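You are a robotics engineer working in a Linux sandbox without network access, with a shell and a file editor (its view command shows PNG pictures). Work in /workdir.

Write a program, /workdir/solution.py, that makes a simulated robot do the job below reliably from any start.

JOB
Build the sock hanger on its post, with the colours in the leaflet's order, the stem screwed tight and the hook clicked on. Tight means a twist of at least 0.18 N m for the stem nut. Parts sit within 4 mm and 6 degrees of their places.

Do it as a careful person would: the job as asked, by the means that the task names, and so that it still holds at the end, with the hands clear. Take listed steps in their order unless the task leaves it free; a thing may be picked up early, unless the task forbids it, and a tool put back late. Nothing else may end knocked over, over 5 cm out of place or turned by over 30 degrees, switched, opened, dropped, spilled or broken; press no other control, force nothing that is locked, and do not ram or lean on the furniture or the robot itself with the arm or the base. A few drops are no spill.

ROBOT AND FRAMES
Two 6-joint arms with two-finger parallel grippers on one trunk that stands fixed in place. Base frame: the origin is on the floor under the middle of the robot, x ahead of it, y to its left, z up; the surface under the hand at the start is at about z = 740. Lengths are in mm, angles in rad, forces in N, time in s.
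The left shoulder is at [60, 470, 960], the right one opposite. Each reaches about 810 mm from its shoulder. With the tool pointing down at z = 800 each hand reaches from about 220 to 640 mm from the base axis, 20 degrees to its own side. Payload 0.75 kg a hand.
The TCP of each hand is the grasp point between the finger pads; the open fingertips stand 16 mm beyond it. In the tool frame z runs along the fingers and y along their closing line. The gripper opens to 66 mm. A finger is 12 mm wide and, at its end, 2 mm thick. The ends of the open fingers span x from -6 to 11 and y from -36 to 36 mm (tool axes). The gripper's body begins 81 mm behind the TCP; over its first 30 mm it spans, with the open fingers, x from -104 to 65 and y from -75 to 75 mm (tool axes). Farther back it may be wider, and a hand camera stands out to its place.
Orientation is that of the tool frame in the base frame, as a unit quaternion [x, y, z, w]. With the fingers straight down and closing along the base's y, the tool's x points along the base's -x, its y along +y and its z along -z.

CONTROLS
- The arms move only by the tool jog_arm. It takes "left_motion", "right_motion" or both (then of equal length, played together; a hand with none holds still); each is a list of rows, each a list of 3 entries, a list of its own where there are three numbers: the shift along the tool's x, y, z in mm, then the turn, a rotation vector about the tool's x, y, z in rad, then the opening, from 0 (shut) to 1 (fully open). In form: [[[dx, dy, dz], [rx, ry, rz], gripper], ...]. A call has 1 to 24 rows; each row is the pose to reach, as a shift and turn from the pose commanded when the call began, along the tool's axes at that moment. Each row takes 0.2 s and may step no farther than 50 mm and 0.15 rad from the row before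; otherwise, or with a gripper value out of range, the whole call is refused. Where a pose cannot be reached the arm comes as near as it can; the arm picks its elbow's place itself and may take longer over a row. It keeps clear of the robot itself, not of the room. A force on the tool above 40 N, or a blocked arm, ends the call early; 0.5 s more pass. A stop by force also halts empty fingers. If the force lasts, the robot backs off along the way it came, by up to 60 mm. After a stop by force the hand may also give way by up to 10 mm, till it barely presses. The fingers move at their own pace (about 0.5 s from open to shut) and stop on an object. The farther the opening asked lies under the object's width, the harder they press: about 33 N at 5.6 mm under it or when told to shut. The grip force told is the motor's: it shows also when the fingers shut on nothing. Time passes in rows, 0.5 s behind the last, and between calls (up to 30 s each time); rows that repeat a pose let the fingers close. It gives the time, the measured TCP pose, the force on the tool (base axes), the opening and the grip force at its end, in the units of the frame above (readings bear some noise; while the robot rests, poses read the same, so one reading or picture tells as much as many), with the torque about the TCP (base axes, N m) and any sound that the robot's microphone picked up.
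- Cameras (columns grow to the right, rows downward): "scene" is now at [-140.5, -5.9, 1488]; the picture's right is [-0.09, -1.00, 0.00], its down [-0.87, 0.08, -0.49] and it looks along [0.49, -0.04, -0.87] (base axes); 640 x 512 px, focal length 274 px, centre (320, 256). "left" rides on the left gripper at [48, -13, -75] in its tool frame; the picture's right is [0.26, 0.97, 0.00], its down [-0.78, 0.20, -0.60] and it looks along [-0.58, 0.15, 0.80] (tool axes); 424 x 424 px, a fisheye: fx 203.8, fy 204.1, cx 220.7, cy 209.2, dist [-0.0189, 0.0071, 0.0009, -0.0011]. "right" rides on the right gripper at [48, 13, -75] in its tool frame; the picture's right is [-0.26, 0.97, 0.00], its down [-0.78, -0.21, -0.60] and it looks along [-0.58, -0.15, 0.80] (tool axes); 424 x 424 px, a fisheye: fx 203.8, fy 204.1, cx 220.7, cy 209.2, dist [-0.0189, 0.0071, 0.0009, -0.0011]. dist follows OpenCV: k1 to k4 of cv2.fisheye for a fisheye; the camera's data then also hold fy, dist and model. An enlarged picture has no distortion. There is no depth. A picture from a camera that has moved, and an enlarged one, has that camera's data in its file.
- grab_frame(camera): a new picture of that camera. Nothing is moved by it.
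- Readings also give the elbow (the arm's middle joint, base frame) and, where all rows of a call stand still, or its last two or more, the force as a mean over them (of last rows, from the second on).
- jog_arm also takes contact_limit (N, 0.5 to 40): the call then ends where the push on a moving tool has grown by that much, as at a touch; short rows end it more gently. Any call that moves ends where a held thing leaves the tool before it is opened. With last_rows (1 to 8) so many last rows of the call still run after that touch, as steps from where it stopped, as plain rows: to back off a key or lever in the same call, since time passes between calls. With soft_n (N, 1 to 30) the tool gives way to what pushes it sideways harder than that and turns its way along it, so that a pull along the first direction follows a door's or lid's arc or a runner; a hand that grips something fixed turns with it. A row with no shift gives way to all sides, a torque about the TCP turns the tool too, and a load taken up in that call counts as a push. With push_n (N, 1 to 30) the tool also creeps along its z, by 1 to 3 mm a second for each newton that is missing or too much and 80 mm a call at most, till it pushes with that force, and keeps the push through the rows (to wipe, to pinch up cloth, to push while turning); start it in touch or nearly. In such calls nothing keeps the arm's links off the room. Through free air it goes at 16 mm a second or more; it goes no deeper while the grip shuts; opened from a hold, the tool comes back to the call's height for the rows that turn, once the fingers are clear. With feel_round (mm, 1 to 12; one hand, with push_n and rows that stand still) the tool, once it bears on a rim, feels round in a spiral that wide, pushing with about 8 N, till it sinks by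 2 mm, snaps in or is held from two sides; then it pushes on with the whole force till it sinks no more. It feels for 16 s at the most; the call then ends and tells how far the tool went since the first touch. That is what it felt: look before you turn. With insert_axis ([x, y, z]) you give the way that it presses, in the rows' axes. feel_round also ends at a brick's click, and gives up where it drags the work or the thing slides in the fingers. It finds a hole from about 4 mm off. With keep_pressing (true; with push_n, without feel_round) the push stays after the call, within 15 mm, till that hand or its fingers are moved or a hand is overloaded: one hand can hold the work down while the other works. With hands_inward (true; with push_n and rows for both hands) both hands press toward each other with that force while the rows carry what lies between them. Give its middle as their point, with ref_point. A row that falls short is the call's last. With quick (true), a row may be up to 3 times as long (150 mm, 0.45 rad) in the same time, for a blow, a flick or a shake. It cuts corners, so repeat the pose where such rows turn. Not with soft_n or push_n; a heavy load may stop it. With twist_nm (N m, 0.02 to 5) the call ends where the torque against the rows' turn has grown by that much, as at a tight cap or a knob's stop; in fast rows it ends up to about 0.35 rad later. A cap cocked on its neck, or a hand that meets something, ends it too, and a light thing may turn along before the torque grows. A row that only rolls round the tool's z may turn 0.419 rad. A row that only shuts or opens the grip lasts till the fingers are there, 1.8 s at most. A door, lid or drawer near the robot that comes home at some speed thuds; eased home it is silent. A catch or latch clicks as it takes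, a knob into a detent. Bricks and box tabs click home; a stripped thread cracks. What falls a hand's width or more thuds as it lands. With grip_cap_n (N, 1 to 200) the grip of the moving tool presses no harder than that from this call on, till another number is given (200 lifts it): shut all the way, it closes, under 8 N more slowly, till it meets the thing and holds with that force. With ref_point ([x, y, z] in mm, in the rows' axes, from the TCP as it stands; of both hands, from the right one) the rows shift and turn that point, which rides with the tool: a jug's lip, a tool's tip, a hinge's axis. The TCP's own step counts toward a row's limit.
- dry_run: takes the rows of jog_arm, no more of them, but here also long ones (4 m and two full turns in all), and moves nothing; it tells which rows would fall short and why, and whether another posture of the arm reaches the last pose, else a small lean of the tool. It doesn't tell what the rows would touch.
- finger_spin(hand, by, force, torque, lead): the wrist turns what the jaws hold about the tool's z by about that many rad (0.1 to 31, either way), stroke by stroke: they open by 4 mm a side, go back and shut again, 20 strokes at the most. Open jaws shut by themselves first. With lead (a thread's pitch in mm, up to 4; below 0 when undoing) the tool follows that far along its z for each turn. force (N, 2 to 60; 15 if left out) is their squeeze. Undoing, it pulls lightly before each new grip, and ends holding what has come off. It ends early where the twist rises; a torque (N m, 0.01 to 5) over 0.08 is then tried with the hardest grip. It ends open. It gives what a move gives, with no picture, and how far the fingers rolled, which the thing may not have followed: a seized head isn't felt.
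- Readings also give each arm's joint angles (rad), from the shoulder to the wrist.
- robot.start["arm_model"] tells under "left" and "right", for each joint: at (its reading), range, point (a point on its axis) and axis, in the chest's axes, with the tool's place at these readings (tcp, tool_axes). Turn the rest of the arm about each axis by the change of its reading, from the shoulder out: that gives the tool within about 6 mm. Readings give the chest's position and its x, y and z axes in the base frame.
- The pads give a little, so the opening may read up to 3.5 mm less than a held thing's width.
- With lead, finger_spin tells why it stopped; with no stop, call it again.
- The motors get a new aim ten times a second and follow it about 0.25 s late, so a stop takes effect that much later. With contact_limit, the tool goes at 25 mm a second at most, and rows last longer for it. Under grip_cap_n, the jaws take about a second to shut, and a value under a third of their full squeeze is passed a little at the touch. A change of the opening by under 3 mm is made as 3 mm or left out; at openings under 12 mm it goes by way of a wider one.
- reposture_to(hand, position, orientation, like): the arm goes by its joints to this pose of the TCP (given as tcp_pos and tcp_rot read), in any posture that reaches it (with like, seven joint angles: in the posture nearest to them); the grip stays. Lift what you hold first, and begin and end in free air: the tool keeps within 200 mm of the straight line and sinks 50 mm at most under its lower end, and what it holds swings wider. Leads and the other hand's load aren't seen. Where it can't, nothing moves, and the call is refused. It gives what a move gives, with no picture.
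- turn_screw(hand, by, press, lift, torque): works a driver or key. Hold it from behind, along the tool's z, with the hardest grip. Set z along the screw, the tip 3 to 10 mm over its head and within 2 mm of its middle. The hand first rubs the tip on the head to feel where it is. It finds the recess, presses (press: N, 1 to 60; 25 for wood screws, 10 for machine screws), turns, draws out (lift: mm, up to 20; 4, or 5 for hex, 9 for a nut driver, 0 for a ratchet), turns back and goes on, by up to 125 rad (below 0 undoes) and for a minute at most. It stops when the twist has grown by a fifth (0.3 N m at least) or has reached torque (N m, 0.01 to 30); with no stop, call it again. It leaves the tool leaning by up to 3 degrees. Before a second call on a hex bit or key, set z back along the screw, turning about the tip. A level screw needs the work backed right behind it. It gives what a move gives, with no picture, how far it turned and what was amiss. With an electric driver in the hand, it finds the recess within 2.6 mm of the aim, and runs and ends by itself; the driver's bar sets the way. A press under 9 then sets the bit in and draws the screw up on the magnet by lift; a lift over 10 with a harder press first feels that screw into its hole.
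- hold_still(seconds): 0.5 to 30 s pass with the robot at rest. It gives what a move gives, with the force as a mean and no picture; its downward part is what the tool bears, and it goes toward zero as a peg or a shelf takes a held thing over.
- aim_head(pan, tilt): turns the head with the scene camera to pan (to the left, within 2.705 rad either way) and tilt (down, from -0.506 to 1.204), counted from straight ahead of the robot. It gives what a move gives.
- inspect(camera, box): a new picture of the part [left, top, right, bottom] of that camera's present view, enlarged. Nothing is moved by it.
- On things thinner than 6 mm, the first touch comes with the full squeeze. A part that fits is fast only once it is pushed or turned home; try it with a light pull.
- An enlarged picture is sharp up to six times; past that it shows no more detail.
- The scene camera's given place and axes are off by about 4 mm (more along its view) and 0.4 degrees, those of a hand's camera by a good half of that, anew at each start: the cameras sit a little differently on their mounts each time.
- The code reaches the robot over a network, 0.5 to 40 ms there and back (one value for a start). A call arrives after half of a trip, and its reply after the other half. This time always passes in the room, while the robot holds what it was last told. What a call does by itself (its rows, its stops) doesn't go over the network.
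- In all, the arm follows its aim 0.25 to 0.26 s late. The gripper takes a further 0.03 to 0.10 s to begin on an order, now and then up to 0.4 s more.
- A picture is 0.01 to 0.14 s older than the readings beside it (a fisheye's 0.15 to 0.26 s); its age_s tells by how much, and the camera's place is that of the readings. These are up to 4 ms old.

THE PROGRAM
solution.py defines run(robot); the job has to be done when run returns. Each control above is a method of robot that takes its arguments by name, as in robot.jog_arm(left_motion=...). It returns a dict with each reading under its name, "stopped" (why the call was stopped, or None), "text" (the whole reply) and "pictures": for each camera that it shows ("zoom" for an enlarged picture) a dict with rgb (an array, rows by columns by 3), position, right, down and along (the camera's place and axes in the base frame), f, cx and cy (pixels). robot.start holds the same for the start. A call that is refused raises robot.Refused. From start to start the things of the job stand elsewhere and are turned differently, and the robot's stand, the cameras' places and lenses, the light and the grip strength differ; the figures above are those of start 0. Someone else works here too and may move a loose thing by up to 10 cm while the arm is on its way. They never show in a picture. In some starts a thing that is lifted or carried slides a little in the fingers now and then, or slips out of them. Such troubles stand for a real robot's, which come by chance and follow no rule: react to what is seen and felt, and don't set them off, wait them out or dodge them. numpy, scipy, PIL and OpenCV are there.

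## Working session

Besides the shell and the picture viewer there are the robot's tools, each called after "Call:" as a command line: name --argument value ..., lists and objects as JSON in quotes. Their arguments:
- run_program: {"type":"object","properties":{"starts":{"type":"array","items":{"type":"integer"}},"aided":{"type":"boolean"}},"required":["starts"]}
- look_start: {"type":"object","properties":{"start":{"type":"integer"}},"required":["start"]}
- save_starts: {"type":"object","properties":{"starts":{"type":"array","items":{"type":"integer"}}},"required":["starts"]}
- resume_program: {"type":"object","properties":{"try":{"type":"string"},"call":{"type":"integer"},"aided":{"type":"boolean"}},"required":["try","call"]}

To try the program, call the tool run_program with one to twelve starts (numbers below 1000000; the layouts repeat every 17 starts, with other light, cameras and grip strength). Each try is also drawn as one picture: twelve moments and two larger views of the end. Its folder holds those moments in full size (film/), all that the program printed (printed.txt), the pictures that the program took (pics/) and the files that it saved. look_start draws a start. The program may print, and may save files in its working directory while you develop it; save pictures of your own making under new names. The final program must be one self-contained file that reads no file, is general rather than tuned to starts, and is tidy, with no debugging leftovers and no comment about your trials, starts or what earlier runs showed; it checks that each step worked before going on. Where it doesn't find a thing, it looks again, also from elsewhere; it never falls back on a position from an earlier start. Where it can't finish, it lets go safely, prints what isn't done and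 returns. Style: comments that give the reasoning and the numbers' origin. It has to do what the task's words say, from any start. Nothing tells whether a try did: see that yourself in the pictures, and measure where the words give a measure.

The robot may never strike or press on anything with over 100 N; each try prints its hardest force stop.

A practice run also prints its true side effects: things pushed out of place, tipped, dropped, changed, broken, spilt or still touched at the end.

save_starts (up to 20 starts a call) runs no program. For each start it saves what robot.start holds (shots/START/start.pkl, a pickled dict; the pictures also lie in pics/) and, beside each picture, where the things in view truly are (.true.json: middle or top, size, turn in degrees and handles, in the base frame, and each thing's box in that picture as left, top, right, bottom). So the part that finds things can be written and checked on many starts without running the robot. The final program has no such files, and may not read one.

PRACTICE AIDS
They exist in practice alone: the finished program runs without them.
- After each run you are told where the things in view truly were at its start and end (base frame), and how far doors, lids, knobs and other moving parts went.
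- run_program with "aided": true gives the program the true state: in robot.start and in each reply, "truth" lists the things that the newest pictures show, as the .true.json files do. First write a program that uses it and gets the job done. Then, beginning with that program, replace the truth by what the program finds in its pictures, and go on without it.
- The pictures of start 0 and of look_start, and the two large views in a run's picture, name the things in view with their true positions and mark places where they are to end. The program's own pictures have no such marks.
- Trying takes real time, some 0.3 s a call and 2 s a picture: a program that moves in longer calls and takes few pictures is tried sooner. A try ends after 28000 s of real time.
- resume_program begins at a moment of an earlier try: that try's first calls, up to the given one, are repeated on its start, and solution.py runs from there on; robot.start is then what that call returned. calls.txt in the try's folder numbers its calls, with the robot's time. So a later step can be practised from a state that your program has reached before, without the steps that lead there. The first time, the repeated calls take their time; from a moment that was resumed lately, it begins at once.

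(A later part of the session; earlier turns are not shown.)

```bash
cd /workdir; cat src/h_handling.py
```

```text
# ---------------------------------------------------------------------------
# Picking up, passing from hand to hand, letting go
# ---------------------------------------------------------------------------

class Plan:
    """Which hand picks a thing up by which grasp, and where it lays it down if it cannot mount it so."""

    def __init__(self, cost, hand, grasp, spot=None):
        self.cost, self.hand, self.grasp, self.spot = cost, hand, grasp, spot


def plan_for(world, thing, seat, coming=()):
    """The cheapest plan that brings a thing into a hand that can mount it; None if there is none.

    coming are obstacles that are not there yet. Only a peg arm is long enough to change hands;
    if once is not enough, it is taken as it best can be, and passed to and fro.
    """
    obstacles, grasps = world.standing(thing) + list(coming), thing.grasps
    picks = {hand: pick_costs(hand, thing.T, grasps, obstacles) for hand in world.hands}
    mounts = {hand: seat.costs(hand, grasps, obstacles).min(0) for hand in world.hands}

    def cheapest(costs):
        return [Plan(costs(hand).min(), hand, grasps[costs(hand).argmin()])
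                for hand in world.hands if np.isfinite(costs(hand)).any()]

    plans = cheapest(lambda hand: picks[hand] + mounts[hand])
    if not plans and thing in world.arms:
        for hand in world.hands:
            found = plan_handover(world, hand, grasps, picks[hand], mounts[world.other(hand)], obstacles)
            plans += [Plan(found[0] + 2, hand, found[1])] if found else []
        plans = plans or cheapest(lambda hand: picks[hand] + 20)
    return min(plans, key=lambda plan: plan.cost, default=None)


def free_spots(world, obstacles):
    """Places on the table with room for a part, clear of the star and the table's edges, and that room."""
    grid = np.array(list(itertools.product(np.arange(90 - TABLE_FRONT, 200, 25),
                                           np.arange(90 - TABLE_SIDE, TABLE_SIDE - 89, 25), [0])))
    spots = grid[np.linalg.norm(grid, axis=1) > STAR_RADIUS + 75] + [*world.hub.T[:2, 3], TABLE + 12]
    room = clearance(spots[:, None], 0, obstacles[1:], 130)
    return spots[room > 70], room[room > 70]


def laid_flat(thing, T):
    """T moved so that the thing's middle is at x = y = 0, and it hangs a millimetre above the table."""
    centre = apply(T, middle(thing.shape))
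    return shift(-centre[0], -centre[1], TABLE + 1 - apply(T, thing.shape.corners)[:, 2].min()) @ T


def plan_relay(world, thing, seat, coming=()):
    """The plan to lay a thing on a free spot from where the same hand can later take it to its seat.

    Failing that, a spot where it is at least easy to pick up again will do.
    """
    now, plans = world.standing(thing), []
    later, centre = now + list(coming), apply(thing.T, middle(thing.shape))
    flat, (spots, room) = laid_flat(thing, thing.T), free_spots(world, later)
    for hand in world.hands:
        picks = pick_costs(hand, thing.T, thing.grasps, now)
        best = np.argsort(picks)[:min(60, np.isfinite(picks).sum())]
        if not len(best):
            continue
        mounts = seat.costs(hand, thing.grasps, later).min(0)
        able = np.isfinite(mounts)
        # A lying part is best taken from its upper end, so that end should point at the shoulder.
        out = spots - shoulder(hand.side)
        offs = np.array([0] if thing.shape is DISC else [0, 30, -30, 60, -60, 90, -90]) * DEG
        turns = heading(out)[:, None] + offs - heading(centre - shoulder(hand.side) if thing.shape is DISC
                                                       else -thing.T[:3, 2])
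        effort = (np.linalg.norm(spots - centre, axis=1) / 600 + (130 - room) / 40)[:, None]
        effort = effort + np.abs(offs) / 2 + np.abs(wrap(turns)) / 4
        tried = 0
        for i, j in zip(*np.unravel_index(np.argsort(effort, None), effort.shape)):
            T = shift(*spots[i, :2]) @ rot_z(turns[i, j]) @ flat
            lays = picks[best] + pick_costs(hand, T, [thing.grasps[k] for k in best], now)
            if np.isfinite(lays).any():
                again = pick_costs(hand, T, thing.grasps, later)
                cost = lays.min() + effort[i, j] + 2 * min((again + mounts)[able].min(initial=np.inf), again.min() + 5)
                plans.append(Plan(cost, hand, thing.grasps[best[lays.argmin()]], spot=T))
                tried += 1
                if tried >= 12 and min(plan.cost for plan in plans) < 10 or tried == 60:
                    break
    return min(plans, key=lambda plan: plan.cost, default=None)


def middle(shape):
    return (shape.corners.min(0) + shape.corners.max(0)) / 2


def sight(world, hand, thing, T, front, mm, deg):
    """Go to the pose front and find a thing that is thought to be at T. Returns its pose or None.

    It may be off by mm along the base's axes and by deg about its own. One picture tells the
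    distance badly, so the hand also looks from beside, on its way there.
    """
    mate, marks = world.other(hand), apply(T, thing.shape.corners)
    steps = np.array(list(itertools.product((25, 0, -25, -50), (55, -55, 35, -35), (10, -10, -45))))
    asides = front @ np.array([shift(*step) for step in steps])
    costs = strain(hand, asides[None]) + np.linalg.norm(asides[:, :3, 3] - hand.at[:3, 3], axis=1) / 300
    costs += (55 - np.abs(steps[:, 1])) / 20
    costs += [3 * gripper_shape(round(hand.opening)).blocks(hand.eye[:3, 3], apply(inv(aside), marks), 2).mean()
              for aside in asides]
    costs[hand_clearance(hand, asides, hand.opening, world.standing() + world.bodies(mate)) < 15] = np.inf
    views = []
    for tool in [asides[costs.argmin()], front] if np.isfinite(costs).any() else [front]:
        world.go(hand, tool)
        views.insert(0, hand.look(marks, 20))
    if len(views) == 1:                                   # then its known height has to tell the distance
        mm = np.multiply(mm, [1, 1, 0.1])
    cov = spread(mm, 0) + spread(0, deg, T @ shift(*middle(thing.shape)), T[:3, 3])
    fit = locate(thing.shape, T, cov, views, world.standing(thing)[1:] + [mate.gripper], 2.5 * np.max(mm))
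    for view in views: note('sight', view=pack(view), T=fit.T, guess=T, name=thing.name)  # DEV
    say('sight', thing.name, len(views), '%.2f' % fit.score, fmt(gap(T, fit.T)))  # DEV
    return fit.T if fit.score > FOUND else None


def close_on(hand, thing, T, grasp):
    """Go straight to the grasp of a thing at T, and shut the fingers on it."""
    target = T @ grasp.T
    hand.follow(hand.line(target, 12))
    hand.settle(target, 1.0, 2)
    # The fingers draw the thing into their middle plane and square to their faces.
    slip = gap(inv(grasp.T), inv(hand.at) @ T)
    pinch = nudged(inv(grasp.T), slip * [1, 0, 1, 0, 0, 0])
    hand.grip(0)
    say('close', hand.name, 'width %.1f' % hand.width, fmt(slip))  # DEV
    if not hand.shut_on(grasp.width):
        hand.grip(grasp.width + PICK_GAP)
        hand.back_off(APPROACH)
        return None
    return pinch


def seize(world, thing, planner):
    """Grip a thing by the planner's plan, made anew if the thing is not where it was. Returns the hand."""
    for _ in range(6):
        if thing.T is None:
            find(world, thing)
        plan, planned = planner(), thing.T
        if plan is None:
            raise Trouble(f"no hand can get at the {thing.name}")
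        hand, grasp = plan.hand, plan.grasp
        say('plan', thing.name, hand.name, gname(grasp), '%.1f' % plan.cost, '' if plan.spot is None else plan.spot[:2, 3])  # DEV
        hand.opening = grasp.width + PICK_GAP
        # What lies on the table may lie partly on the board, and so aslant. A round part's spin is no matter.
        turns = [1, 1, 4] if thing.racked else [5, 5, 0.01 if thing.shape in (DISC, NUT) else 5]
        T = sight(world, hand, thing, planned, planned @ grasp.T @ shift(z=-APPROACH), [6, 6, 3], turns)
        if T is None:
            find(world, thing)
            continue
        world.move(thing, T)
        moved = gap(planned @ grasp.T, T @ grasp.T)
        if (norm(moved[:3]) > 15 or norm(moved[3:]) > 12 * DEG
                or np.isinf(pick_costs(hand, T, [grasp], world.standing(thing))[0])):
            continue
        hand.follow(hand.line(T @ grasp.T @ shift(z=-25), 15))
        thing.held = close_on(hand, thing, T, grasp)
        if thing.held is not None:
            thing.plan = plan
            return hand
    raise Trouble(f"the {thing.name} could not be gripped")


def comes_along(hand, spots, before, was):
    """How much better a surface's spots suit having moved with the hand than having stayed (-2 to 2).

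    before is a picture of them, taken with the tool at was.
    """
    moved = apply(hand.at @ inv(was), spots)
    after = hand.look(np.vstack([spots, moved]), 4)
    shown = np.ones(len(spots), bool)
    for view, tool in ((before, was), (after, hand.at)):
        shown &= view.inside(view.project(spots))
        for shape, T in view.hiders + [(hand.load.shape, tool @ hand.load.held)]:
            shown &= ~shape.blocks(apply(inv(T), view.camera[:3, 3]), apply(inv(T), spots), 3)
    if shown.sum() < 50:
        return -2.0
    lights = [sample(view.smooth.mean(2), view.project(P[shown])[None])[0]
              for view, P in ((before, spots), (after, spots), (after, moved))]
    stayed, carried = np.corrcoef(np.log(np.array(lights) + 10))[0, 1:]
    say('  rack', shown.sum(), '%.2f %.2f' % (stayed, carried), hand.told('force'))  # DEV
    return carried - stayed


def draw_out(world, hand, T, pieces):
    """Draw the load, a peg arm at T, so far out of its rack that it can no longer jam.

    Its droop takes up all the play, and a cocked tenon lifts the rack. So it is set upright first.
    If the rack comes along all the same, it is lowered, and the tenon is leant another way.
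    """
    top = list(itertools.product(np.arange(-16, 17, 1.5), np.arange(-22, 22, 1.5), [-1.5]))
    spots = np.vstack([apply(piece.T, top) for piece in pieces])
    for roll, pitch in ((0, 0), (1.5, 0), (-1.5, 0), (0, -1.5), (0, 1.5)):
        was, before = hand.at, hand.look(spots, 4)
        upright = T @ rot_x(roll * DEG) @ rot_y(pitch * DEG - DROOP) @ inv(hand.load.held)
        hand.follow(np.vstack([hand.line(upright, 3), hand.line(shift(z=14) @ upright, 5, upright)]))
        if comes_along(hand, spots, before, was) < (0 if roll or pitch else -0.3):
            return
        hand.follow(hand.line(was, 4))
    hand.load.T = T
    let_go(hand)
    raise Trouble("a peg arm sticks in its rack")


def pick(world, thing, planner):
    hand = seize(world, thing, planner)
    T, start = thing.T, hand.at
    hand.load, hand.grasp, thing.T = thing, thing.plan.grasp, None
    pieces = [piece for piece in world.racks if piece.T is not None and norm(gap(piece.T, T)[:3]) < 100]
    if thing in world.arms and any(norm(gap(piece.T, T)[:3]) < 12 for piece in pieces):
        draw_out(world, hand, T, pieces)
    if thing.racked:
        thing.racked, thing.rests = False, LOOSE_ARM_RESTS
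    hand.follow(hand.line(shift(z=32 + start[2, 3] - hand.at[2, 3]) @ hand.at, 8))


def let_go(hand):
    """Open the fingers a little, so that they stay clear of the neighbours, and draw them back."""
    hand.grip(min(hand.width + 1.5 + RELEASE_GAP, FULL_OPENING))
    if hand.width < hand.opening - 2:                     # wedged between them, they would drag them along
        say('WEDGED', hand.width, hand.opening)  # DEV
        hand.grip(hand.width)
    hand.load = None
    hand.back_off(APPROACH)


def hand_over(world, giver, seat):
    """Pass a peg arm to the other hand: by a grasp that can mount it or, failing that, by any.

    The giver holds it at a meeting place; the other hand looks at it there and takes it.
    """
    taker, thing, obstacles = world.other(giver), giver.load, world.standing()
    for costs in (seat.costs(taker, ARM_GRASPS, obstacles).min(0),
                  np.array([grasp.cost + 2 * grasp.mounts for grasp in ARM_GRASPS])):
        found = plan_handover(world, giver, [giver.grasp], np.zeros(1), costs, obstacles)
        if found:
            break
    else:
        raise Trouble(f"the other hand cannot take the {thing.name}")
    take, meeting, back = found[2:]
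    say('pass', taker.name, gname(take), '%.1f' % found[0])  # DEV
    world.go(giver, meeting @ giver.grasp.T)
    for _ in range(3):
        T = giver.at @ thing.held
        taker.opening = take.width + PICK_GAP
        T = sight(world, taker, thing, T, T @ take.T @ back, 4, 2.5)
        if T is None:
            continue
        taker.follow(taker.line(T @ take.T @ nudged(np.eye(4), 0.5 * gap(np.eye(4), back)), 15))
        held = close_on(taker, thing, T, take)
        if held is not None:
            taker.load, taker.grasp, thing.held = thing, take, held
            return let_go(giver)
    raise Trouble(f"the {thing.name} could not be passed from hand to hand")


def lay_down(world, hand, T):
    """Set the load down at T, which is a millimetre above the table."""
    thing = hand.load
    target = T @ inv(thing.held)
    world.go(hand, shift(z=30) @ target)
    hand.follow(hand.line(shift(z=-1.5) @ target, 6))
    thing.T = shift(z=-1) @ T
    let_go(hand)


def set_aside(world, hand):
    """Lay the load on a near free spot, as nearly in a way that it can rest as the hand is able."""
    thing, width, obstacles = hand.load, hand.grasp.width, world.standing()
    spots, room = free_spots(world, obstacles)
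    efforts = np.linalg.norm(spots - hand.at[:3, 3], axis=1) / 300 + (130 - room) / 40
    places = [(shift(*spots[k, :2]) @ rot_z(turn), efforts[k]) for k in np.argsort(efforts)[:90] for turn in ALL_ROUND[::3]]
    poses = np.array([laid_flat(thing, rot_y(np.pi - lean * DEG) @ rot_z(spin) @ thing.held)
                      for lean in range(0, 71, 5) for spin in ALL_ROUND])
    poses = poses[apply(poses @ inv(thing.held), gripper_shape(round(width + PICK_GAP)).corners)[..., 2].min(1) > TABLE - 3]
    level = (poses[:, 2, :3] @ np.array([rest[2, :3] for rest, _ in thing.rests]).T).max(1)
    for T in poses[np.argsort(-level)[:60:3]]:
        tools = [Grasp(place @ T @ inv(thing.held), width, effort, False) for place, effort in places]
        costs = pick_costs(hand, np.eye(4), tools, obstacles)
        if np.isfinite(costs).any():
            return lay_down(world, hand, tools[costs.argmin()].T @ thing.held)
    raise Trouble(f"there is no place to set the {thing.name} down")


def fetch(world, thing, seat):
    """Bring a thing into a hand that can mount it, passing it on or laying it down anew if need be."""
    for _ in range(8):
        hand = world.holder(thing)
        if hand is None:
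            pick(world, thing, lambda: plan_for(world, thing, seat) or plan_relay(world, thing, seat))
        elif np.isfinite(seat.costs(hand, [hand.grasp], world.standing())).any():
            return hand
        elif thing in world.arms:
            hand_over(world, hand, seat)
        elif thing.plan.spot is not None:
            lay_down(world, hand, thing.plan.spot)
        else:
            set_aside(world, hand)
    raise Trouble(f"the {thing.name} cannot be taken so that it can be mounted")


def clear_away(world, thing, seat):
    """Move a loose part that would be hard to get at under or beside the finished star."""
    star = [(ARMS["blue"], socket(world, k * 45 * DEG)) for k in range(8)]
    if world.holder(thing):
        set_aside(world, world.holder(thing))
    if thing.T is None:
        find(world, thing)
    away = norm((apply(thing.T, middle(thing.shape)) - seat.T[:3, 3])[:2])
    if away < STAR_RADIUS + 130:
        later = plan_for(world, thing, seat, star) if away > STAR_RADIUS + 40 else None
        if (later is None or later.cost > 1.5) and plan_relay(world, thing, seat, star):
            pick(world, thing, lambda: plan_relay(world, thing, seat, star))
            lay_down(world, thing.plan.hand, thing.plan.spot)


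def rack_moves(world, colours):
    """For each rack that stands in the way of the star: one of its middle arms, and where that has to go.

    A seated arm's pegs must pass the rack, and the arms of later colours that are still in it. The
    rack goes 40 mm and 20 degrees at most, and so stays within its place (5 cm, 30 degrees).
    """
    moves, skin = [], ARMS["blue"].skin
    for arm in world.arms:
        rack = world.rack_at(arm.T)
        arms = [thing for thing in rack if thing in world.arms]
        centre = np.mean([apply(thing.T, middle(RACK)) for thing in arms], 0)
        if arm is not min(arms, key=lambda thing: norm(thing.T[:3, 3] - centre)):
            continue

        def room(shifts):
            """By shift of the rack, how far the star stays from it; more than 14 mm is of no use."""
            least, present = np.full(len(shifts), 14.0), rack
            for colour, angle in colours:
                present = [thing for thing in present if thing.shape is not ARMS[colour]]
                star = np.vstack([apply(socket(world, angle + turn), skin[skin[:, 0] > 50]) for turn in (0, np.pi)])
                least = np.minimum(least, clearance(apply(inv(shifts), star), 0, [(t.shape, t.T) for t in present], 14))
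            return least

        if room(np.eye(4)[None])[0] < 6:
            steps = np.array([step for step in itertools.product(range(-40, 41, 5), range(-40, 41, 5), range(-20, 21, 5))
                              if np.hypot(*step[:2]) <= 40])
            shifts = np.array([nudged(np.eye(4), np.array([x, y, 0, 0, 0, turn * DEG]), centre) for x, y, turn in steps])
            body = apply(shifts, np.vstack([apply(thing.T, thing.shape.skin[::3]) for thing in rack]))
            free = np.minimum(clearance(body, 0, world.standing(*rack)[1:], 8),
                              body[..., 0].min(1) - (world.hub.T[0, 3] - TABLE_FRONT))
            gains = room(shifts) + 2 * free - np.linalg.norm(steps * [1, 1, 2], axis=1) / 10
            say('rack', arm.name, room(np.eye(4)[None]), steps[gains.argmax()], room(shifts[[gains.argmax()]]), free[gains.argmax()])  # DEV
            moves.append((arm, shifts[gains.argmax()] @ arm.T))
    return moves


def drag_rack(world, arm, goal):
    """Grip an arm over its tenon, and draw its rack along by it until the arm stands at goal."""
    def planner():
        grasps, plans = [grasp for grasp in ARM_GRASPS if grasp.mounts], []
        for hand in world.hands:
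            costs = pick_costs(hand, arm.T, grasps, world.standing(arm))
            costs += pick_costs(hand, goal, grasps, world.standing(*world.rack_at(arm.T)))
            plans += [Plan(costs.min(), hand, grasps[costs.argmin()])] if np.isfinite(costs).any() else []
        return min(plans, key=lambda plan: plan.cost, default=None)

    hand = seize(world, arm, planner)
    press(hand, hand.at, nudged(hand.at, gap(arm.T, goal) * [1, 1, 0, 0, 0, 1], arm.T[:3, 3]))
    dragged = nudged(arm.T, gap(arm.T, hand.at @ arm.held) * [1, 1, 0, 0, 0, 1])
    hand.relax()
    world.move(arm, dragged)
    let_go(hand)
    seen = sight(world, hand, arm, dragged, hand.at, [6, 6, 3], [1, 1, 4])
    say('dragged', fmt(gap(goal, dragged)), seen is not None and fmt(gap(goal, seen)))  # DEV
    if seen is not None:
        world.move(arm, seen)
    if seen is None or norm(gap(goal, seen)[:2]) > 9:
        raise Trouble("the rack has not gone along")


# ---------------------------------------------------------------------------
# Measuring a held part against its seat, with the idle hand as a second eye
# ---------------------------------------------------------------------------

def watch(world, hand, thing, parts, tools):
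    """Bring the idle hand to where it sees a thing from the side, as it and the tool take these poses."""
    idle = world.other(hand)
    marks = apply(parts[0], thing.shape.skin[np.linalg.norm(thing.shape.skin, axis=1) < 26])
    spot = marks.mean(0)
    # The spot lies straight ahead of the camera, so the idle hand's own fingers do not hide it.
    choices = np.array(list(itertools.product(range(0, 360, 15), (15, 25, 35, 45), (200, 240, 290), (0, 90, -90))))
    around, above, far, roll = choices.T
    poses = shift(*spot) @ rot_z(around * DEG) @ rot_y((90 + above) * DEG) @ rot_z(roll * DEG)
    poses[:, :3, 3] -= poses[:, :3, 2] * far[:, None] + poses[:, :3, :3] @ idle.eye[:3, 3]
    costs = strain(idle, poses[None]) + far / 200 + above / 60
    costs += np.abs(poses[:, :3, 2] @ unit(spot - apply(tools[0], hand.eye[:3, 3])))
    if thing.shape in ARMS.values():          # a bar shows its pitch from the side only
        costs += 1.5 * np.abs(poses[:, :3, 2] @ parts[0][:3, 0])
    working = [body for T in tools for body in arm_bodies(hand, T, hand.width)]
    obstacles = world.standing() + working + [(thing.shape, T) for T in parts]
    best = np.nonzero(np.isfinite(costs))[0]
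    best = best[hand_clearance(idle, poses[best], idle.width, obstacles) > 22]
    for k in best:
        eye = apply(poses[k], idle.eye[:3, 3])
        costs[k] += 4 * np.any([shape.blocks(apply(inv(T), eye), apply(inv(T), marks))
                                for shape, T in world.standing(thing)[1:] + working[:1]], 0).mean()
        if thing.shape.colour == "white":     # it hardly shows against the leaflet or the bright room
            behind = eye + (marks - eye) * (eye[2] - TABLE) / np.maximum(eye[2] - marks[:, 2:], 1)
            sheet = inv(world.leaflet.T)
            costs[k] += 2 * (LEAFLET.blocks(apply(sheet, eye), apply(sheet, behind), 15)
                             | (np.abs(behind[:, 1]) > TABLE_SIDE)).mean()
    if not take_post(world, idle, list(zip(costs[best], poses[best]))):
        raise Trouble(f"there is no place from which to watch the {thing.name}")


def take_post(world, idle, posts):
    """Go to the best of these (cost, pose) that can be reached; next time, one that looks another way is better."""
    for tries in (5, 12) if posts else ():
        for _, post in sorted(posts, key=lambda p: p[0] + np.abs(idle.joints_for(p[1]) - idle.joints).max() / 4)[:tries]:
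            idle.leave()
            path = world.route(idle, post)
            if path is not None:
                say('watch %.0f %.0f' % (heading(post[:3, 2]) / DEG % 360, np.arcsin(-post[2, 2]) / DEG))  # DEV
                idle.follow(path)
                idle.posts = [(cost + 4 * max(0.0, 1 - angle_between(T[:3, 2], post[:3, 2]) / (60 * DEG)), T)
                              for cost, T in posts]
                return True
        world.park(idle)
    return False


# The unknown nudges: of the working hand, the watching hand, the part, and the watcher at its former post.
WORKER, WATCHER, PART, FORMER = np.eye(4)


def fit_to_seat(world, hand, thing, seat, views, part):
    """Find from two (view, nudge) where the hands and a part truly are, as counted from its seat.

    A part in the fingers can slide along them and tip about their closing line; one that was let
    go in its seat may stand too high. Returns how well the second view made out the part (0 if it
    did not find the seat), the part's pose as the hands count it so far, and both hands' nudges.
    """
    idle, held, centre, base = world.other(hand), thing is hand.load, seat.T[:3, 3], seat.references[0]
    own, mate, placed = hand.gripper, idle.gripper, spread(3, 1.2)
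    play = (spread([2, 0.7, 2], [0.7, 3, 0.7], hand.at @ shift(z=10), centre) if held
            else spread([0.7, 0.7, 4], [1, 2, 2], part, centre))
    start = np.zeros((4, 6))
    for view, mix in views:
        hiders = world.standing(thing, base)[1:] + [own, mate, (thing.shape, part)]
        seen = locate(base.shape, base.T, placed, [view], hiders, 8, 2)
        start -= np.outer(mix, gap(shift(*centre), seen.T @ inv(base.T) @ shift(*centre))) * (seen.score > FAINT)
    references = [(ref.shape, ref.T, np.zeros(4)) for ref in seat.references]
    hiders = [(*own, WORKER), (*mate, WATCHER)]
    hiders += [(*body, np.zeros(4)) for body in world.standing(thing, *seat.references)[1:]]
    shapes = [thing.shape] + ([GLARING_ARMS[thing.shape.colour]] if thing in world.arms else [])

    def fit(start, unseen):
        x, shares, counts = max((adjust([(shape, part, PART + held * WORKER)] + references, hiders, views,
                                        [placed, placed, play, placed], centre, start, (16, 8, 4, 2, 1.2), unseen)
                                 for shape in shapes), key=lambda fit: fit[1][0, 1])
        return x, shares, counts, (shares * counts)[1:].sum(0) / (counts[1:].sum(0) + 5)

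    x, shares, counts, pooled = fit(start, ())
    if (shares * counts)[1:, 0].sum() < 28:               # mere scraps of the seat, seen past the fingers, mislead
        x, shares, counts, pooled = fit(np.outer(WATCHER, start[1]), [(b + 1, 0) for b in range(len(references))])
    for view, mix in views:  # DEV
        note('measure', view=pack(view), x=x, held=held, part=part, centre=centre, name=thing.name, k=mix.argmax(), own=own[1], mate=mate[1], widths=(hand.width, idle.width), things=[(t.name, t.T) for t in world.things if t is not thing], refs=[r.name for r in seat.references])  # DEV
    say('measure' + '2' * int(views[0][1][3]), np.r_[shares[0], pooled], np.r_[counts[0], counts[1:].sum(0)].astype(int), 'tool', fmt(x[0]), 'part', fmt(x[2]))  # DEV
    return shares[0, 1] * (pooled[1] > FAINT), nudged(part, x[2], centre), x[:2]


def slid_load(world, hand, view):
    """The pose that suits a picture best, for a load that may have slid or tipped far in the fingers."""
    thing, pinch = hand.load, hand.at @ shift(z=10)
    hiders = world.standing()[1:] + [hand.gripper]
    guesses = pinch @ rot_y(np.arange(-36, 37, 12) * DEG) @ shift(z=-10) @ thing.held
    fit = max((locate(thing.shape, T, spread([6, 2, 6], [1, 6, 1], pinch, T[:3, 3]), [view], hiders, 16, 2)
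               for T in guesses), key=lambda fit: fit.score * min(fit.points, 60))
    slip = gap(thing.held, inv(hand.at) @ fit.T)
    say('slid', '%.2f' % fit.score, fit.points, fmt(slip))  # DEV
    return hand.at @ nudged(thing.held, slip * [1, 0, 1, 0, 1, 0])


def measure(world, hand, thing, seat, two_sides=False):
    """Fit a part to its seat, from other posts too if need be. Returns whether that worked.

    One side view tells the distance badly, and the working hand's own camera may see too little
    of the seat past its fingers to make up for that. Where it matters, two side views do.
    """
    idle, held, base, former = world.other(hand), thing is hand.load, seat.references[0], None
    skin, top = thing.shape.skin, base.shape.skin[base.shape.skin[:, 2] > -1]
    if thing in world.arms:                               # its inner end is enough, and shows larger
        skin = skin[np.linalg.norm(skin, axis=1) < 45]
    for posts_left in range(2 + two_sides, -1, -1):
        world.link.call("hold_still", seconds=0.5)        # the pictures are up to 0.26 s old
        part = hand.at @ thing.held if held else thing.T
        points = np.vstack([apply(part, skin), apply(base.T, top)])
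        side = idle.look(points, 6)
        views = [(former, FORMER) if former else (hand.look(points, 6), WORKER), (side, WATCHER)]
        score, part, nudges = fit_to_seat(world, hand, thing, seat, views, part)
        if held and score < FOUND + 0.05:
            slid = fit_to_seat(world, hand, thing, seat, views, slid_load(world, hand, side))
            if slid[0] > max(score, FOUND):
                score, part, nudges = slid
        if score > (FAINT if thing.shape.colour == "white" else FOUND):
            if held:
                thing.held = inv(hand.at) @ part
            else:
                thing.T = part
            for eye, nudge in zip((hand, idle), nudges):
                eye.fix = nudged(eye.fix, nudge, seat.T[:3, 3])
            if former or not two_sides:
                return True
            former = side
        if not posts_left or not take_post(world, idle, idle.posts):
            break
    return former is not None
```

```bash
cd /workdir; cat src/g_grasps.py src/f_survey.py
```

```text
# ---------------------------------------------------------------------------
# Choosing grasps
# ---------------------------------------------------------------------------

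APPROACH = 55.0               # from here the hand looks at a thing, then goes straight to it
PICK_GAP, RELEASE_GAP = 14.0, 8.0     # by how much the fingers are wider than the thing


class Grasp:
    """The tool's pose in a thing's frame, the thing's width there, and what speaks against it."""

    def __init__(self, T, width, cost, mounts):
        self.T, self.width, self.cost = T, width, cost
        self.mounts = mounts                  # whether the thing may be pushed home by it


def pinches(shape, point, closing, approach, width, leans, spins=(0,), depths=(10,), cost=0.0, mounts=True):
    """Grasps across a point: leaning about the closing line, spun about z, the camera to either side.

    depth is how far beyond the TCP the point lies between the fingers; their tips are at 16.
    """
    grasps = []
    for lean, spin, depth, flip in itertools.product(leans, spins, depths, (1, -1)):
        axes = np.c_[np.cross(closing, approach), closing, approach] * [flip, flip, 1]
        T = rot_z(spin * DEG) @ pose(axes, point) @ rot_y(flip * lean * DEG) @ shift(-3, 0, -depth)
        grasps.append(Grasp(T, width, cost + 0.05 * (depth - min(depths)), mounts))
    free = gripper_clearance(stack(grasps), width + RELEASE_GAP, [(shape, np.eye(4))]) > 0.5
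    return [grasp for grasp, ok in zip(grasps, free) if ok]


def stack(grasps):
    return np.array([grasp.T for grasp in grasps])


def arm_grasps():
    """Over the tenon, where a push does not tip the bar; farther out or flat, only to pass it on."""
    bar, grasps = ARMS["blue"], []
    for x, cost in ((3, 0.0), (10, 0.3), (17, 0.7), (25, 1.2)):
        grasps += pinches(bar, (x, 0, 9), EY, -EZ, 12, range(-50, 56, 5), cost=cost)
    for x, cost in ((96, 0.0), (130, 0.3)):
        grasps += pinches(bar, (x, 0, 7), EY, -EZ, 12, range(-60, 61, 15), cost=cost, mounts=False)
    for x, way in itertools.product((40, 96), (EY, -EY)):
        grasps += pinches(bar, (x, 0, 7), EZ, way, 14, range(-30, 31, 15), depths=(13,), cost=1, mounts=False)
    return grasps


# Nut and hook lie with their x or y upright. A grasp from their upper end can stand them up; by
# the others they are only laid down anew. Where a part is thin, the tool can also lean sideways.
STANDING_LEANS, OTHER_LEANS = range(35, 71, 5), range(80, 151, 10)


def nut_grasps():
    spins = np.arange(156, 205, 6)
    return (pinches(NUT, (0, 0, 33), EY, -EZ, 2 * NUT_RADIUS, STANDING_LEANS, spins, (7, 11))
            + pinches(NUT, (0, 0, 33), EY, -EZ, 2 * NUT_RADIUS, OTHER_LEANS, spins, (7, 11), mounts=False)
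            + pinches(NUT, (0, 0, 8), EY, -EZ, 21.8, range(70, 151, 10), range(144, 217, 6), (12,), 0.7, False)
            + pinches(NUT, (0, 0, 61), EY, -EZ, 7.8, range(40, 131, 10), range(130, 231, 10), (12,), 1, False))


def hook_grasps():
    grasps = []
    for up in (1, -1):
        spins = 90 * up + np.arange(-12, 13, 6)
        grasps += pinches(HOOK, (0, 0, 12), EY, -EZ, 2 * CAP_RADIUS, STANDING_LEANS, spins, (11, 13))
        grasps += pinches(HOOK, (0, 0, 12), EY, -EZ, 2 * CAP_RADIUS, OTHER_LEANS, spins, (11, 13), mounts=False)
        for angle, (leans, depth) in itertools.product(np.arange(50, 281, 15) * DEG, (
                ((-15, 0, 15), 13.5), ((-30, 30), 15), ((-55, -42, 42, 55), 16.5))):
            out = np.array([np.sin(angle), 0, -np.cos(angle)])
            grasps += pinches(HOOK, LOOP_MIDDLE * EZ + LOOP_RADIUS * out, out, up * EY, 2 * WIRE_RADIUS,
                              leans, depths=(depth,), cost=1.5, mounts=False)
    return grasps


ARM_GRASPS, NUT_GRASPS, HOOK_GRASPS = arm_grasps(), nut_grasps(), hook_grasps()
DISC_GRASPS = pinches(DISC, (0, 0, 13), EY, -EZ, 2 * DISC_BOSS, range(0, 51, 10), range(0, 360, 12))
SCREW_GRASPS = pinches(NUT, (0, 0, 36), EY, -EZ, 2 * NUT_RADIUS, range(20, 56, 5), depths=(9,))


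def bearings(point, spins, leans, width=0):
    """Poses in which the fingers, this far apart, bear on a point with the lowest edge of their tips."""
    return [Grasp(tool_at(point, spin * DEG, lean * DEG) @ shift(-8, 0, -16), width, lean / 100, False)
            for spin in spins for lean in leans]


ARM_POKES = bearings([1, 0, BAR_TOP], range(0, 360, 15), range(0, 51, 10))
DISC_POKES = [poke for a in range(0, 360, 45) for poke in bearings(polar(10, a * DEG, DISC_TOP), [a + 180], (10, 30, 50))]
# The fingers pinch the hook's wire, the loop between them, and stand on the shoulder of its cap.
SHOULDER_GRASPS = [grasp for a in (-15, 0, 15, 165, 180, 195)
                   for grasp in bearings(polar(3, a * DEG, CAP_TOP), [a], range(40, 66, 5), 2 * WIRE_RADIUS)]


def strain(hand, stages):
    """The cost of going through these stages (first axis) of tool poses; infinite if it can't."""
    q = hand.joints_for(stages)
    room = hand.room(stages).min(0)
    smooth = np.abs(np.diff(q, axis=0, prepend=q[:1])).max((0, -1)) < 0.9
    # A nearly straight elbow or wrist has to turn far for a small correction.
    cost = 4 * np.maximum(0.25 - room, 0) + np.maximum(0.6 - q[..., 4].min(0), 0)
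    return np.where((room > 0.02) & smooth, cost, np.inf)


def crowding(hand, costs, stages, widths, obstacles):
    """Adds to the finite costs what nearness to obstacles at these stages costs."""
    least = np.where(np.isfinite(costs), 30.0, 0)
    for width, tools in itertools.product(np.unique(widths), stages):
        which = (least > 0.3) & (widths == width)
        if which.any():
            least[which] = np.minimum(least[which], hand_clearance(hand, tools[which], width, obstacles))
    return costs + np.where(least > 0.3, 0.2 * np.maximum(5 - least, 0) + 0.01 * (30 - least), np.inf)


def pick_costs(hand, T, grasps, obstacles):
    """For each grasp, the cost of taking a thing at T and lifting it."""
    tools = T @ stack(grasps)
    stages = np.array([tools @ shift(z=-APPROACH), tools, shift(z=30) @ tools])
    costs = strain(hand, stages) + [grasp.cost for grasp in grasps]
    widths = np.array([grasp.width + PICK_GAP for grasp in grasps])
    # A fingertip may brush the table: the soft arm gives way by a few millimetres at 2 N.
    obstacles = [(shape, shift(z=-4 * (shape is FURNITURE)) @ at) for shape, at in obstacles]
    return crowding(hand, costs, stages[1::-1], widths, obstacles)


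class Seat:
    """Where a part belongs. Each way is a list of the part's poses on its way in, up to its release."""

    def __init__(self, T, ways, handicaps, mouth, references):
        self.T, self.ways, self.handicaps = T, T @ np.array(ways), np.array(handicaps, float)
        self.mouth = mouth                    # how high the part stands when it rests on the rim
        self.references = references          # the things that show the cameras where the seat is

    def costs(self, hand, grasps, obstacles, slack=-0.3):
        """By way and grasp, the cost of mounting the part and drawing the hand back.

        To save time, a way is left out unless it promises to come within slack of the grasp's best.
        """
        tools = np.swapaxes(self.ways, 0, 1)[:, :, None] @ stack(grasps)
        stages = np.concatenate([tools, tools[-1:] @ shift(z=-25)])
        hopes = self.handicaps[:, None] + [grasp.cost if grasp.mounts else np.inf for grasp in grasps]
        possible = np.isfinite(hopes) & (hand.room(tools[0]) > 0)
        hopes[~possible] = np.inf
        hopes[possible] += strain(hand, stages[:, possible])
        costs, each = np.full(hopes.shape, np.inf), np.arange(len(grasps))
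        widths = np.array([grasp.width + RELEASE_GAP for grasp in grasps])
        for way in np.argsort(hopes, 0):
            hope = np.where(hopes[way, each] < costs.min(0) + slack, hopes[way, each], np.inf)
            costs[way, each] = crowding(hand, hope, stages[:, way, each][[-2, -1, 1]], widths, obstacles)
        return costs


HANDOVER_GAP = 16.0           # the least that the two grippers stay apart


def plan_handover(world, giver, gives, give_costs, take_costs, obstacles):
    """The cheapest way to pass a peg arm to the other hand: (cost, give, take, the arm's pose, approach)."""
    taker, edge = world.other(giver), world.hub.T[0, 3] - TABLE_FRONT
    give_costs = give_costs + [10.0 * (grasp.mounts and len(gives) > 1) for grasp in gives]
    best = [np.argsort(costs)[:min(60, np.isfinite(costs).sum())] for costs in (give_costs, take_costs)]
    if not len(best[0]) or not len(best[1]):
        return None
    gives, takes = [gives[k] for k in best[0]], [ARM_GRASPS[k] for k in best[1]]
    offered, taken = stack(gives), stack(takes)
    backs = np.array([np.eye(4)] + [shift(*APPROACH * unit([x, 0, -1])) for x in (0, 1, -1)])
    apart = np.array([gripper_clearance(taken[:, None] @ backs, takes[0].width + PICK_GAP, [(gripper_shape(24), T)])
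                      for T in offered])
    # The taker comes straight on where it can, else aslant from the side away from the giver.
    back = 1 + np.argmax(apart[..., 1:] - [0, 4, 4], -1)
    apart = np.minimum(apart[..., 0], np.take_along_axis(apart, back[..., None], -1)[..., 0])
    pairs = np.add.outer(give_costs[best[0]], take_costs[best[1]])
    pairs += np.where(apart > HANDOVER_GAP, 0.05 * (30 - apart) + 0.3 * (back > 1), np.inf)
    # They meet above the hanger, well beyond the table's edge, with the thing as upright as may be.
    choices = list(itertools.product(edge + np.array([30, 85, 140]), (-80, 0, 80), range(0, 360, 15),
                                     (0, 25, -25), (0, 45, -45, 90, -90)))
    x, y, yaw, pitch, roll = np.array(choices, float).T
    meetings = rot_z(yaw * DEG) @ rot_y(pitch * DEG) @ rot_x(roll * DEG)
    meetings[:, :3, 3] = np.c_[x, y, 0 * x + 985] - meetings[:, :3, :3] @ offered[:, :3, 3].mean(0) / 2
    ease = [np.array([strain(hand, meetings @ np.array([T, T @ shift(z=-APPROACH)])[:, None]) for T in tools])
            for hand, tools in ((giver, offered), (taker, taken))]
    total = pairs[..., None] + ease[0][:, None] + ease[1] + (np.abs(pitch) + np.abs(roll)) / 60 + 2 * (x < edge + 60)
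    for k in np.argsort(total, None)[:60]:
        i, j, m = np.unravel_index(k, total.shape)
        if not np.isfinite(total[i, j, m]):
            break
        tools = meetings[m] @ offered[i], meetings[m] @ taken[j]
        if taker.room(tools[1] @ backs[back[i, j]]) > 0 and all(
                hand_clearance(hand, T[None], 30, obstacles + arm_bodies(mate, U, 24))[0] > HANDOVER_GAP - 2
                for hand, T, mate, U in ((giver, tools[0], taker, tools[1]), (taker, tools[1], giver, tools[0]))):
            return total[i, j, m], gives[i], takes[j], meetings[m], backs[back[i, j]]
    return None


def cornered(corner, tilt, inset, z):
    """A peg arm's pose in its seat's frame, tipped both ways so that one corner of its tenon is lowest.

    corner gives the signs of its x and y. It lies inset from both walls, and z above the hub's top.
    """
    x, y = corner
    place = shift(x * (SOCKET_HALF - inset), y * (SOCKET_HALF - inset), z)
    return place @ rot_y(x * tilt) @ rot_x(-y * tilt) @ shift(-x * BAR_HALF, -y * BAR_HALF, TENON)


def socket(world, angle):
    """The pose of a peg arm that is seated at this heading."""
    return world.hub.T @ rot_z(angle) @ shift(SOCKET_RADIUS)


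def arm_seat(world, angle, obstacles):
    """The tenon has 0.5 mm of play and no chamfer, and the arm is placed to about 1 mm.

    So it goes in corner first: that corner dips into the socket 4 mm clear of the walls (1.8 mm
    deep at 12 degrees), is drawn into the socket's corner, and is set upright against both walls.
    Fingers that would meet the hub's boss let go with the tenon half in.
    """
    ways, handicaps = [], []
    for corner, tilt, proud in itertools.product(itertools.product((-1, 1), repeat=2), (12, 8), (0, 10)):
        inset = tilt / 4 + 1
        ways.append([cornered(corner, share * tilt * DEG, *place) for share, place in (
            (1, (inset, 14)), (1, (inset, 3)), (1, (-2, -5)), (0, (-1, -12)))] + [shift(z=proud)])
        handicaps.append(0.1 * proud + 0.2 * (12 - tilt) + 0.1 * corner[0])
    T, skin = socket(world, angle), ARMS["blue"].skin
    tips = clearance(apply(T @ np.array(ways), skin[skin[:, 0] > 50]), 0, obstacles, 8).min(1)
    return Seat(T, ways, handicaps + 0.25 * (tips.max() - tips), TENON, [world.hub])


def peg_seat(world, level, top, proud, references):
    """A seat on a round peg that reaches from level to top above the hub; the part may be turned any way.

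    It slides on by itself until it stands proud by so much.
    """
    mouth = top - level
    ways = [[rot_z(spin) @ shift(z=z) for z in (mouth + 12, mouth + 3, mouth - 9, proud)] for spin in ALL_ROUND]
    return Seat(world.hub.T @ shift(z=level), ways, 0 * ALL_ROUND, mouth, references)


# ---------------------------------------------------------------------------
# Finding the things from the head, reading the leaflet, calibrating the arms
# ---------------------------------------------------------------------------

WORK_AREA = ((200, 860), (-640, 640))     # as far as the hands can reach
FOUND = 0.5                               # true fits score 0.6 to 0.8, false ones under 0.45
FAINT = 0.36                              # white on white scores from 0.4, and 0.2 where it is lost


def head_views(world):
    """Enlarged pictures from the head that cover the work area."""
    for hand in world.hands:
        world.park(hand)
    return [world.look(list(itertools.product((240, 800), (y - 240, y + 240), (TABLE, 830))), 0)
            for y in (-350, 0, 350)]


def overviews(world):
    """Sets of pictures of the table: from the head, then from each free hand over its own side."""
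    yield head_views(world)
    for hand, (x, y) in itertools.product(world.hands, ((300, 420), (480, 420), (300, 200), (450, 230))):
        spot = np.array([x + 70, -y * hand.side, TABLE])
        T = tool_at([x, spot[1], 1000], heading(spot - shoulder(hand.side)), 20 * DEG)
        if hand.load is None and hand.room(T) > 0.05:
            world.go(hand, T)
            yield [hand.look(spot + list(itertools.product((-130, 130), (-150, 150), [0])), 0)]
            world.park(hand)


def sighting(world, thing, views):
    """The pose at which these views show a thing; None if they do not.

    What is known hides it, but for the racks and their other colours: those may have gone with it.
    """
    known = [other for other in world.things[1:] if (other is not thing or thing.mounted) and other.T is not None]
    hiders = [(other.shape, other.T) for other in known
              if other.shape is thing.shape or not (other.racked and thing.racked)]
    # It can be neither where its twin is nor under the leaflet, though much there looks like it.
    taken = [(other.shape, other.T) for other in known if other.shape in (thing.shape, LEAFLET)]
    area = np.array(WORK_AREA)
    if world.post.T is not None:
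        area[1] = np.clip(area[1], *world.post.T[1, 3] + np.array([-1, 1]) * (TABLE_SIDE - 15))
    for fit in search(thing.shape, thing.rests, views, hiders + [hand.gripper for hand in world.hands], area,
                      RACK if thing.racked else None):
        if fit.score > FOUND and clearance(apply(fit.T, thing.shape.skin)[None], 0, taken)[0] > -3:
            return fit.T
    return None


def find(world, thing, *view_sets):
    """Look for a thing all over the table: in the views at hand, then in new ones from elsewhere."""
    for views in itertools.chain(view_sets, overviews(world)):
        T = sighting(world, thing, views)
        if T is not None:
            return world.move(thing, T)
    thing.T = None
    raise Trouble(f"the {thing.name} is not in sight")


def find_leaflet(world, hub):
    """The leaflet is the big white sheet behind the hub. Returns its pose and a close picture."""
    whole = View(world.link.ask("grab_frame", camera="scene")["pictures"]["scene"])
    sheet = np.array(list(itertools.product(np.arange(-30, 330, 24), np.arange(-240, 241, 24), [0])))
    on = (np.abs(sheet[:, 0] - 150) < 150) & (np.abs(sheet[:, 1]) < 212)
    feet = np.array(list(itertools.product(np.arange(170, 500, 8), np.arange(-300, 301, 8), [0])))
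    feet = feet + [*hub[:2, 3], TABLE]
    white = sample(whole.likeness("white"), whole.project(feet[:, None] + apply(LEAFLET_LEAN, sheet)))
    T = shift(*feet[np.argmax(white[:, on].mean(1) - white[:, ~on].mean(1))]) @ LEAFLET_LEAN
    view = world.look(apply(T, LEAFLET.corners), 10)
    fit = refine(LEAFLET, T, spread([10, 10, 4], [1, 2, 6]), [view], sigmas=(16, 8, 4, 2, 1.2))
    if fit.score < FOUND:
        raise Trouble("the leaflet is not in sight")
    return fit.T, view


def read_leaflet(view, T):
    """The colours in the order of the steps, each with the heading of its two sockets.

    Steps 2 to 5 each show their part in the panel's corner; the view from above shows the star,
    its top being the side away from the robot. The places are in mm on the sheet.
    """
    def colours(patches):
        tints = []
        for patch in patches:
            L = np.log(sample(view.rgb, view.project(apply(T, patch))[None])[0] + 6)
            chroma = L[:, ::2] - L[:, 1:2]
            tint = chroma - np.median(chroma, 0)          # against the paper round the print
            tints.append(unit(np.linalg.norm(tint, axis=1) @ tint))
        match = np.array(tints) @ unit([CHROMA[colour][1] for colour in COLOURS]).T
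        order = max(itertools.permutations(range(4)), key=lambda order: match[range(4), order].sum())
        if match[range(4), order].min() < 0.6:
            raise Trouble("the leaflet's colours cannot be made out")
        return [COLOURS[k] for k in order]

    square = np.array(list(itertools.product(np.arange(-7, 7.1, 0.7), np.arange(-9, 9.1, 0.7), [0])))
    steps = colours([square + place for place in ((260, 9, 0), (260, -92, 0), (260, -193, 0), (173, 111, 0))])
    ray = np.array(list(itertools.product(np.r_[-33:-13, 14:34], np.arange(-4.5, 4.6, 0.5), [0])))
    star = colours([apply(shift(44, -101) @ rot_z(k * 45 * DEG), ray) for k in range(4)])
    return [(colour, star.index(colour) * 45 * DEG) for colour in steps]


def fit_errors(hands, seen_from, hub):
    """The arms' errors and the hub's place that make all sightings of the hub agree."""
    def errors(x, hand):
        return x[3:].reshape(2, -1)[hands.index(hand)] * ERROR_SIZES

    def hub_at(x):
        return shift(*x[:2]) @ hub @ rot_z(x[2] * DEG)

    def misses(x):
        # A sighting is good to about 0.4 mm and 0.2 degrees.
        return np.concatenate([x[3:], x[:3] / 20] + [
            gap(hub_at(x), hand.true_camera(q, given, errors(x, hand)) @ seen) / np.repeat([0.4, 0.2 * DEG], 3)
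            for hand, q, given, seen in seen_from])

    start = np.concatenate([np.zeros(3)] + [hand.errors / ERROR_SIZES for hand in hands])
    x = least_squares(misses, start, loss="soft_l1").x
    for hand in hands:
        hand.errors = errors(x, hand)
    return hub_at(x)


def seat_camera(hand):
    """Where the hand's camera sees its own fingertips tells how it sits on its mount."""
    tips = fingertip_shape(hand.width)
    view = hand.look(apply(hand.at, tips.corners), 8)
    view.hiders = []
    fit = locate(tips, hand.at, spread(2.5, 0.1), [view], reach=8)
    note('tips', view=pack(view), T=fit.T); say('tips', hand.name, '%.2f' % fit.score, fmt(gap(np.eye(4), inv(hand.at) @ fit.T)))  # DEV
    if fit.score > FOUND:
        hand.seat[:3] = (hand.at - fit.T)[:3, 3] @ view.camera[:3, :3]


def calibrate(world, hub):
    """Each hand looks at the hub from several sides. Returns the hub's pose as both agree on it."""
    seen_from = []
    for hand in world.hands:
        towards, count = heading(hub[:3, 3] - shoulder(hand.side)), 0
        for turn, lean, back, up in ((0, 20, 90, 85), (45, 30, 60, 80), (-45, 30, 60, 80), (0, 35, 50, 75),
                                     (0, 5, 130, 70), (25, 15, 180, 95), (-20, 20, 110, 90), (0, 10, 170, 110)):
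            way = towards + turn * DEG * hand.side
            T = tool_at(hub[:3, 3] - polar(back, way, -up), way, lean * DEG)
            if count == 5 or hand.room(T) < 0.05:
                continue
            if not hand.seat.any():
                seat_camera(hand)
            world.go(hand, T)
            view = hand.look(apply(hub, HUB.corners), 12 if count else 35)
            fit = locate(HUB, hub, spread(15, 5), [view], [], 15 if count else 45, 2 if count else 5)
            note('cal', view=pack(view), T=fit.T); say('cal', hand.name, '%.2f' % fit.score, fmt(gap(hub, fit.T)))  # DEV
            if fit.score > FOUND:
                count += 1
                seen_from.append((hand, view.joints, view.given, inv(view.camera) @ fit.T))
                hub = fit_errors(world.hands, seen_from, hub)
        if count < 3:
            raise Trouble(f"the {hand.name} hand's camera does not find the hub")
        world.park(hand)
    return hub


def survey(world):
    """Find all things and calibrate the arms. Returns the leaflet's colours with their headings."""
    world.head_fix = np.eye(4)
    for thing in world.things[1:]:
        thing.T = None
    views = head_views(world)
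    find(world, world.hub, views)
    world.post.T = world.hub.T
    world.leaflet.T, close = find_leaflet(world, world.hub.T)
    colours = read_leaflet(close, world.leaflet.T)
    for thing in (*world.parts, world.board):
        world.move(thing, sighting(world, thing, views))
    # The head's camera sits a little off, and all that it saw is off alike.
    hub = calibrate(world, world.hub.T)
    world.head_fix = shift(*(hub - world.hub.T)[:3, 3])
    for thing in world.things[1:]:
        if thing.T is not None:
            thing.T = hub if thing.shape in (HUB, POST) else world.head_fix @ thing.T
    for thing in world.parts:
        if thing.T is None:
            find(world, thing)
    return colours
```

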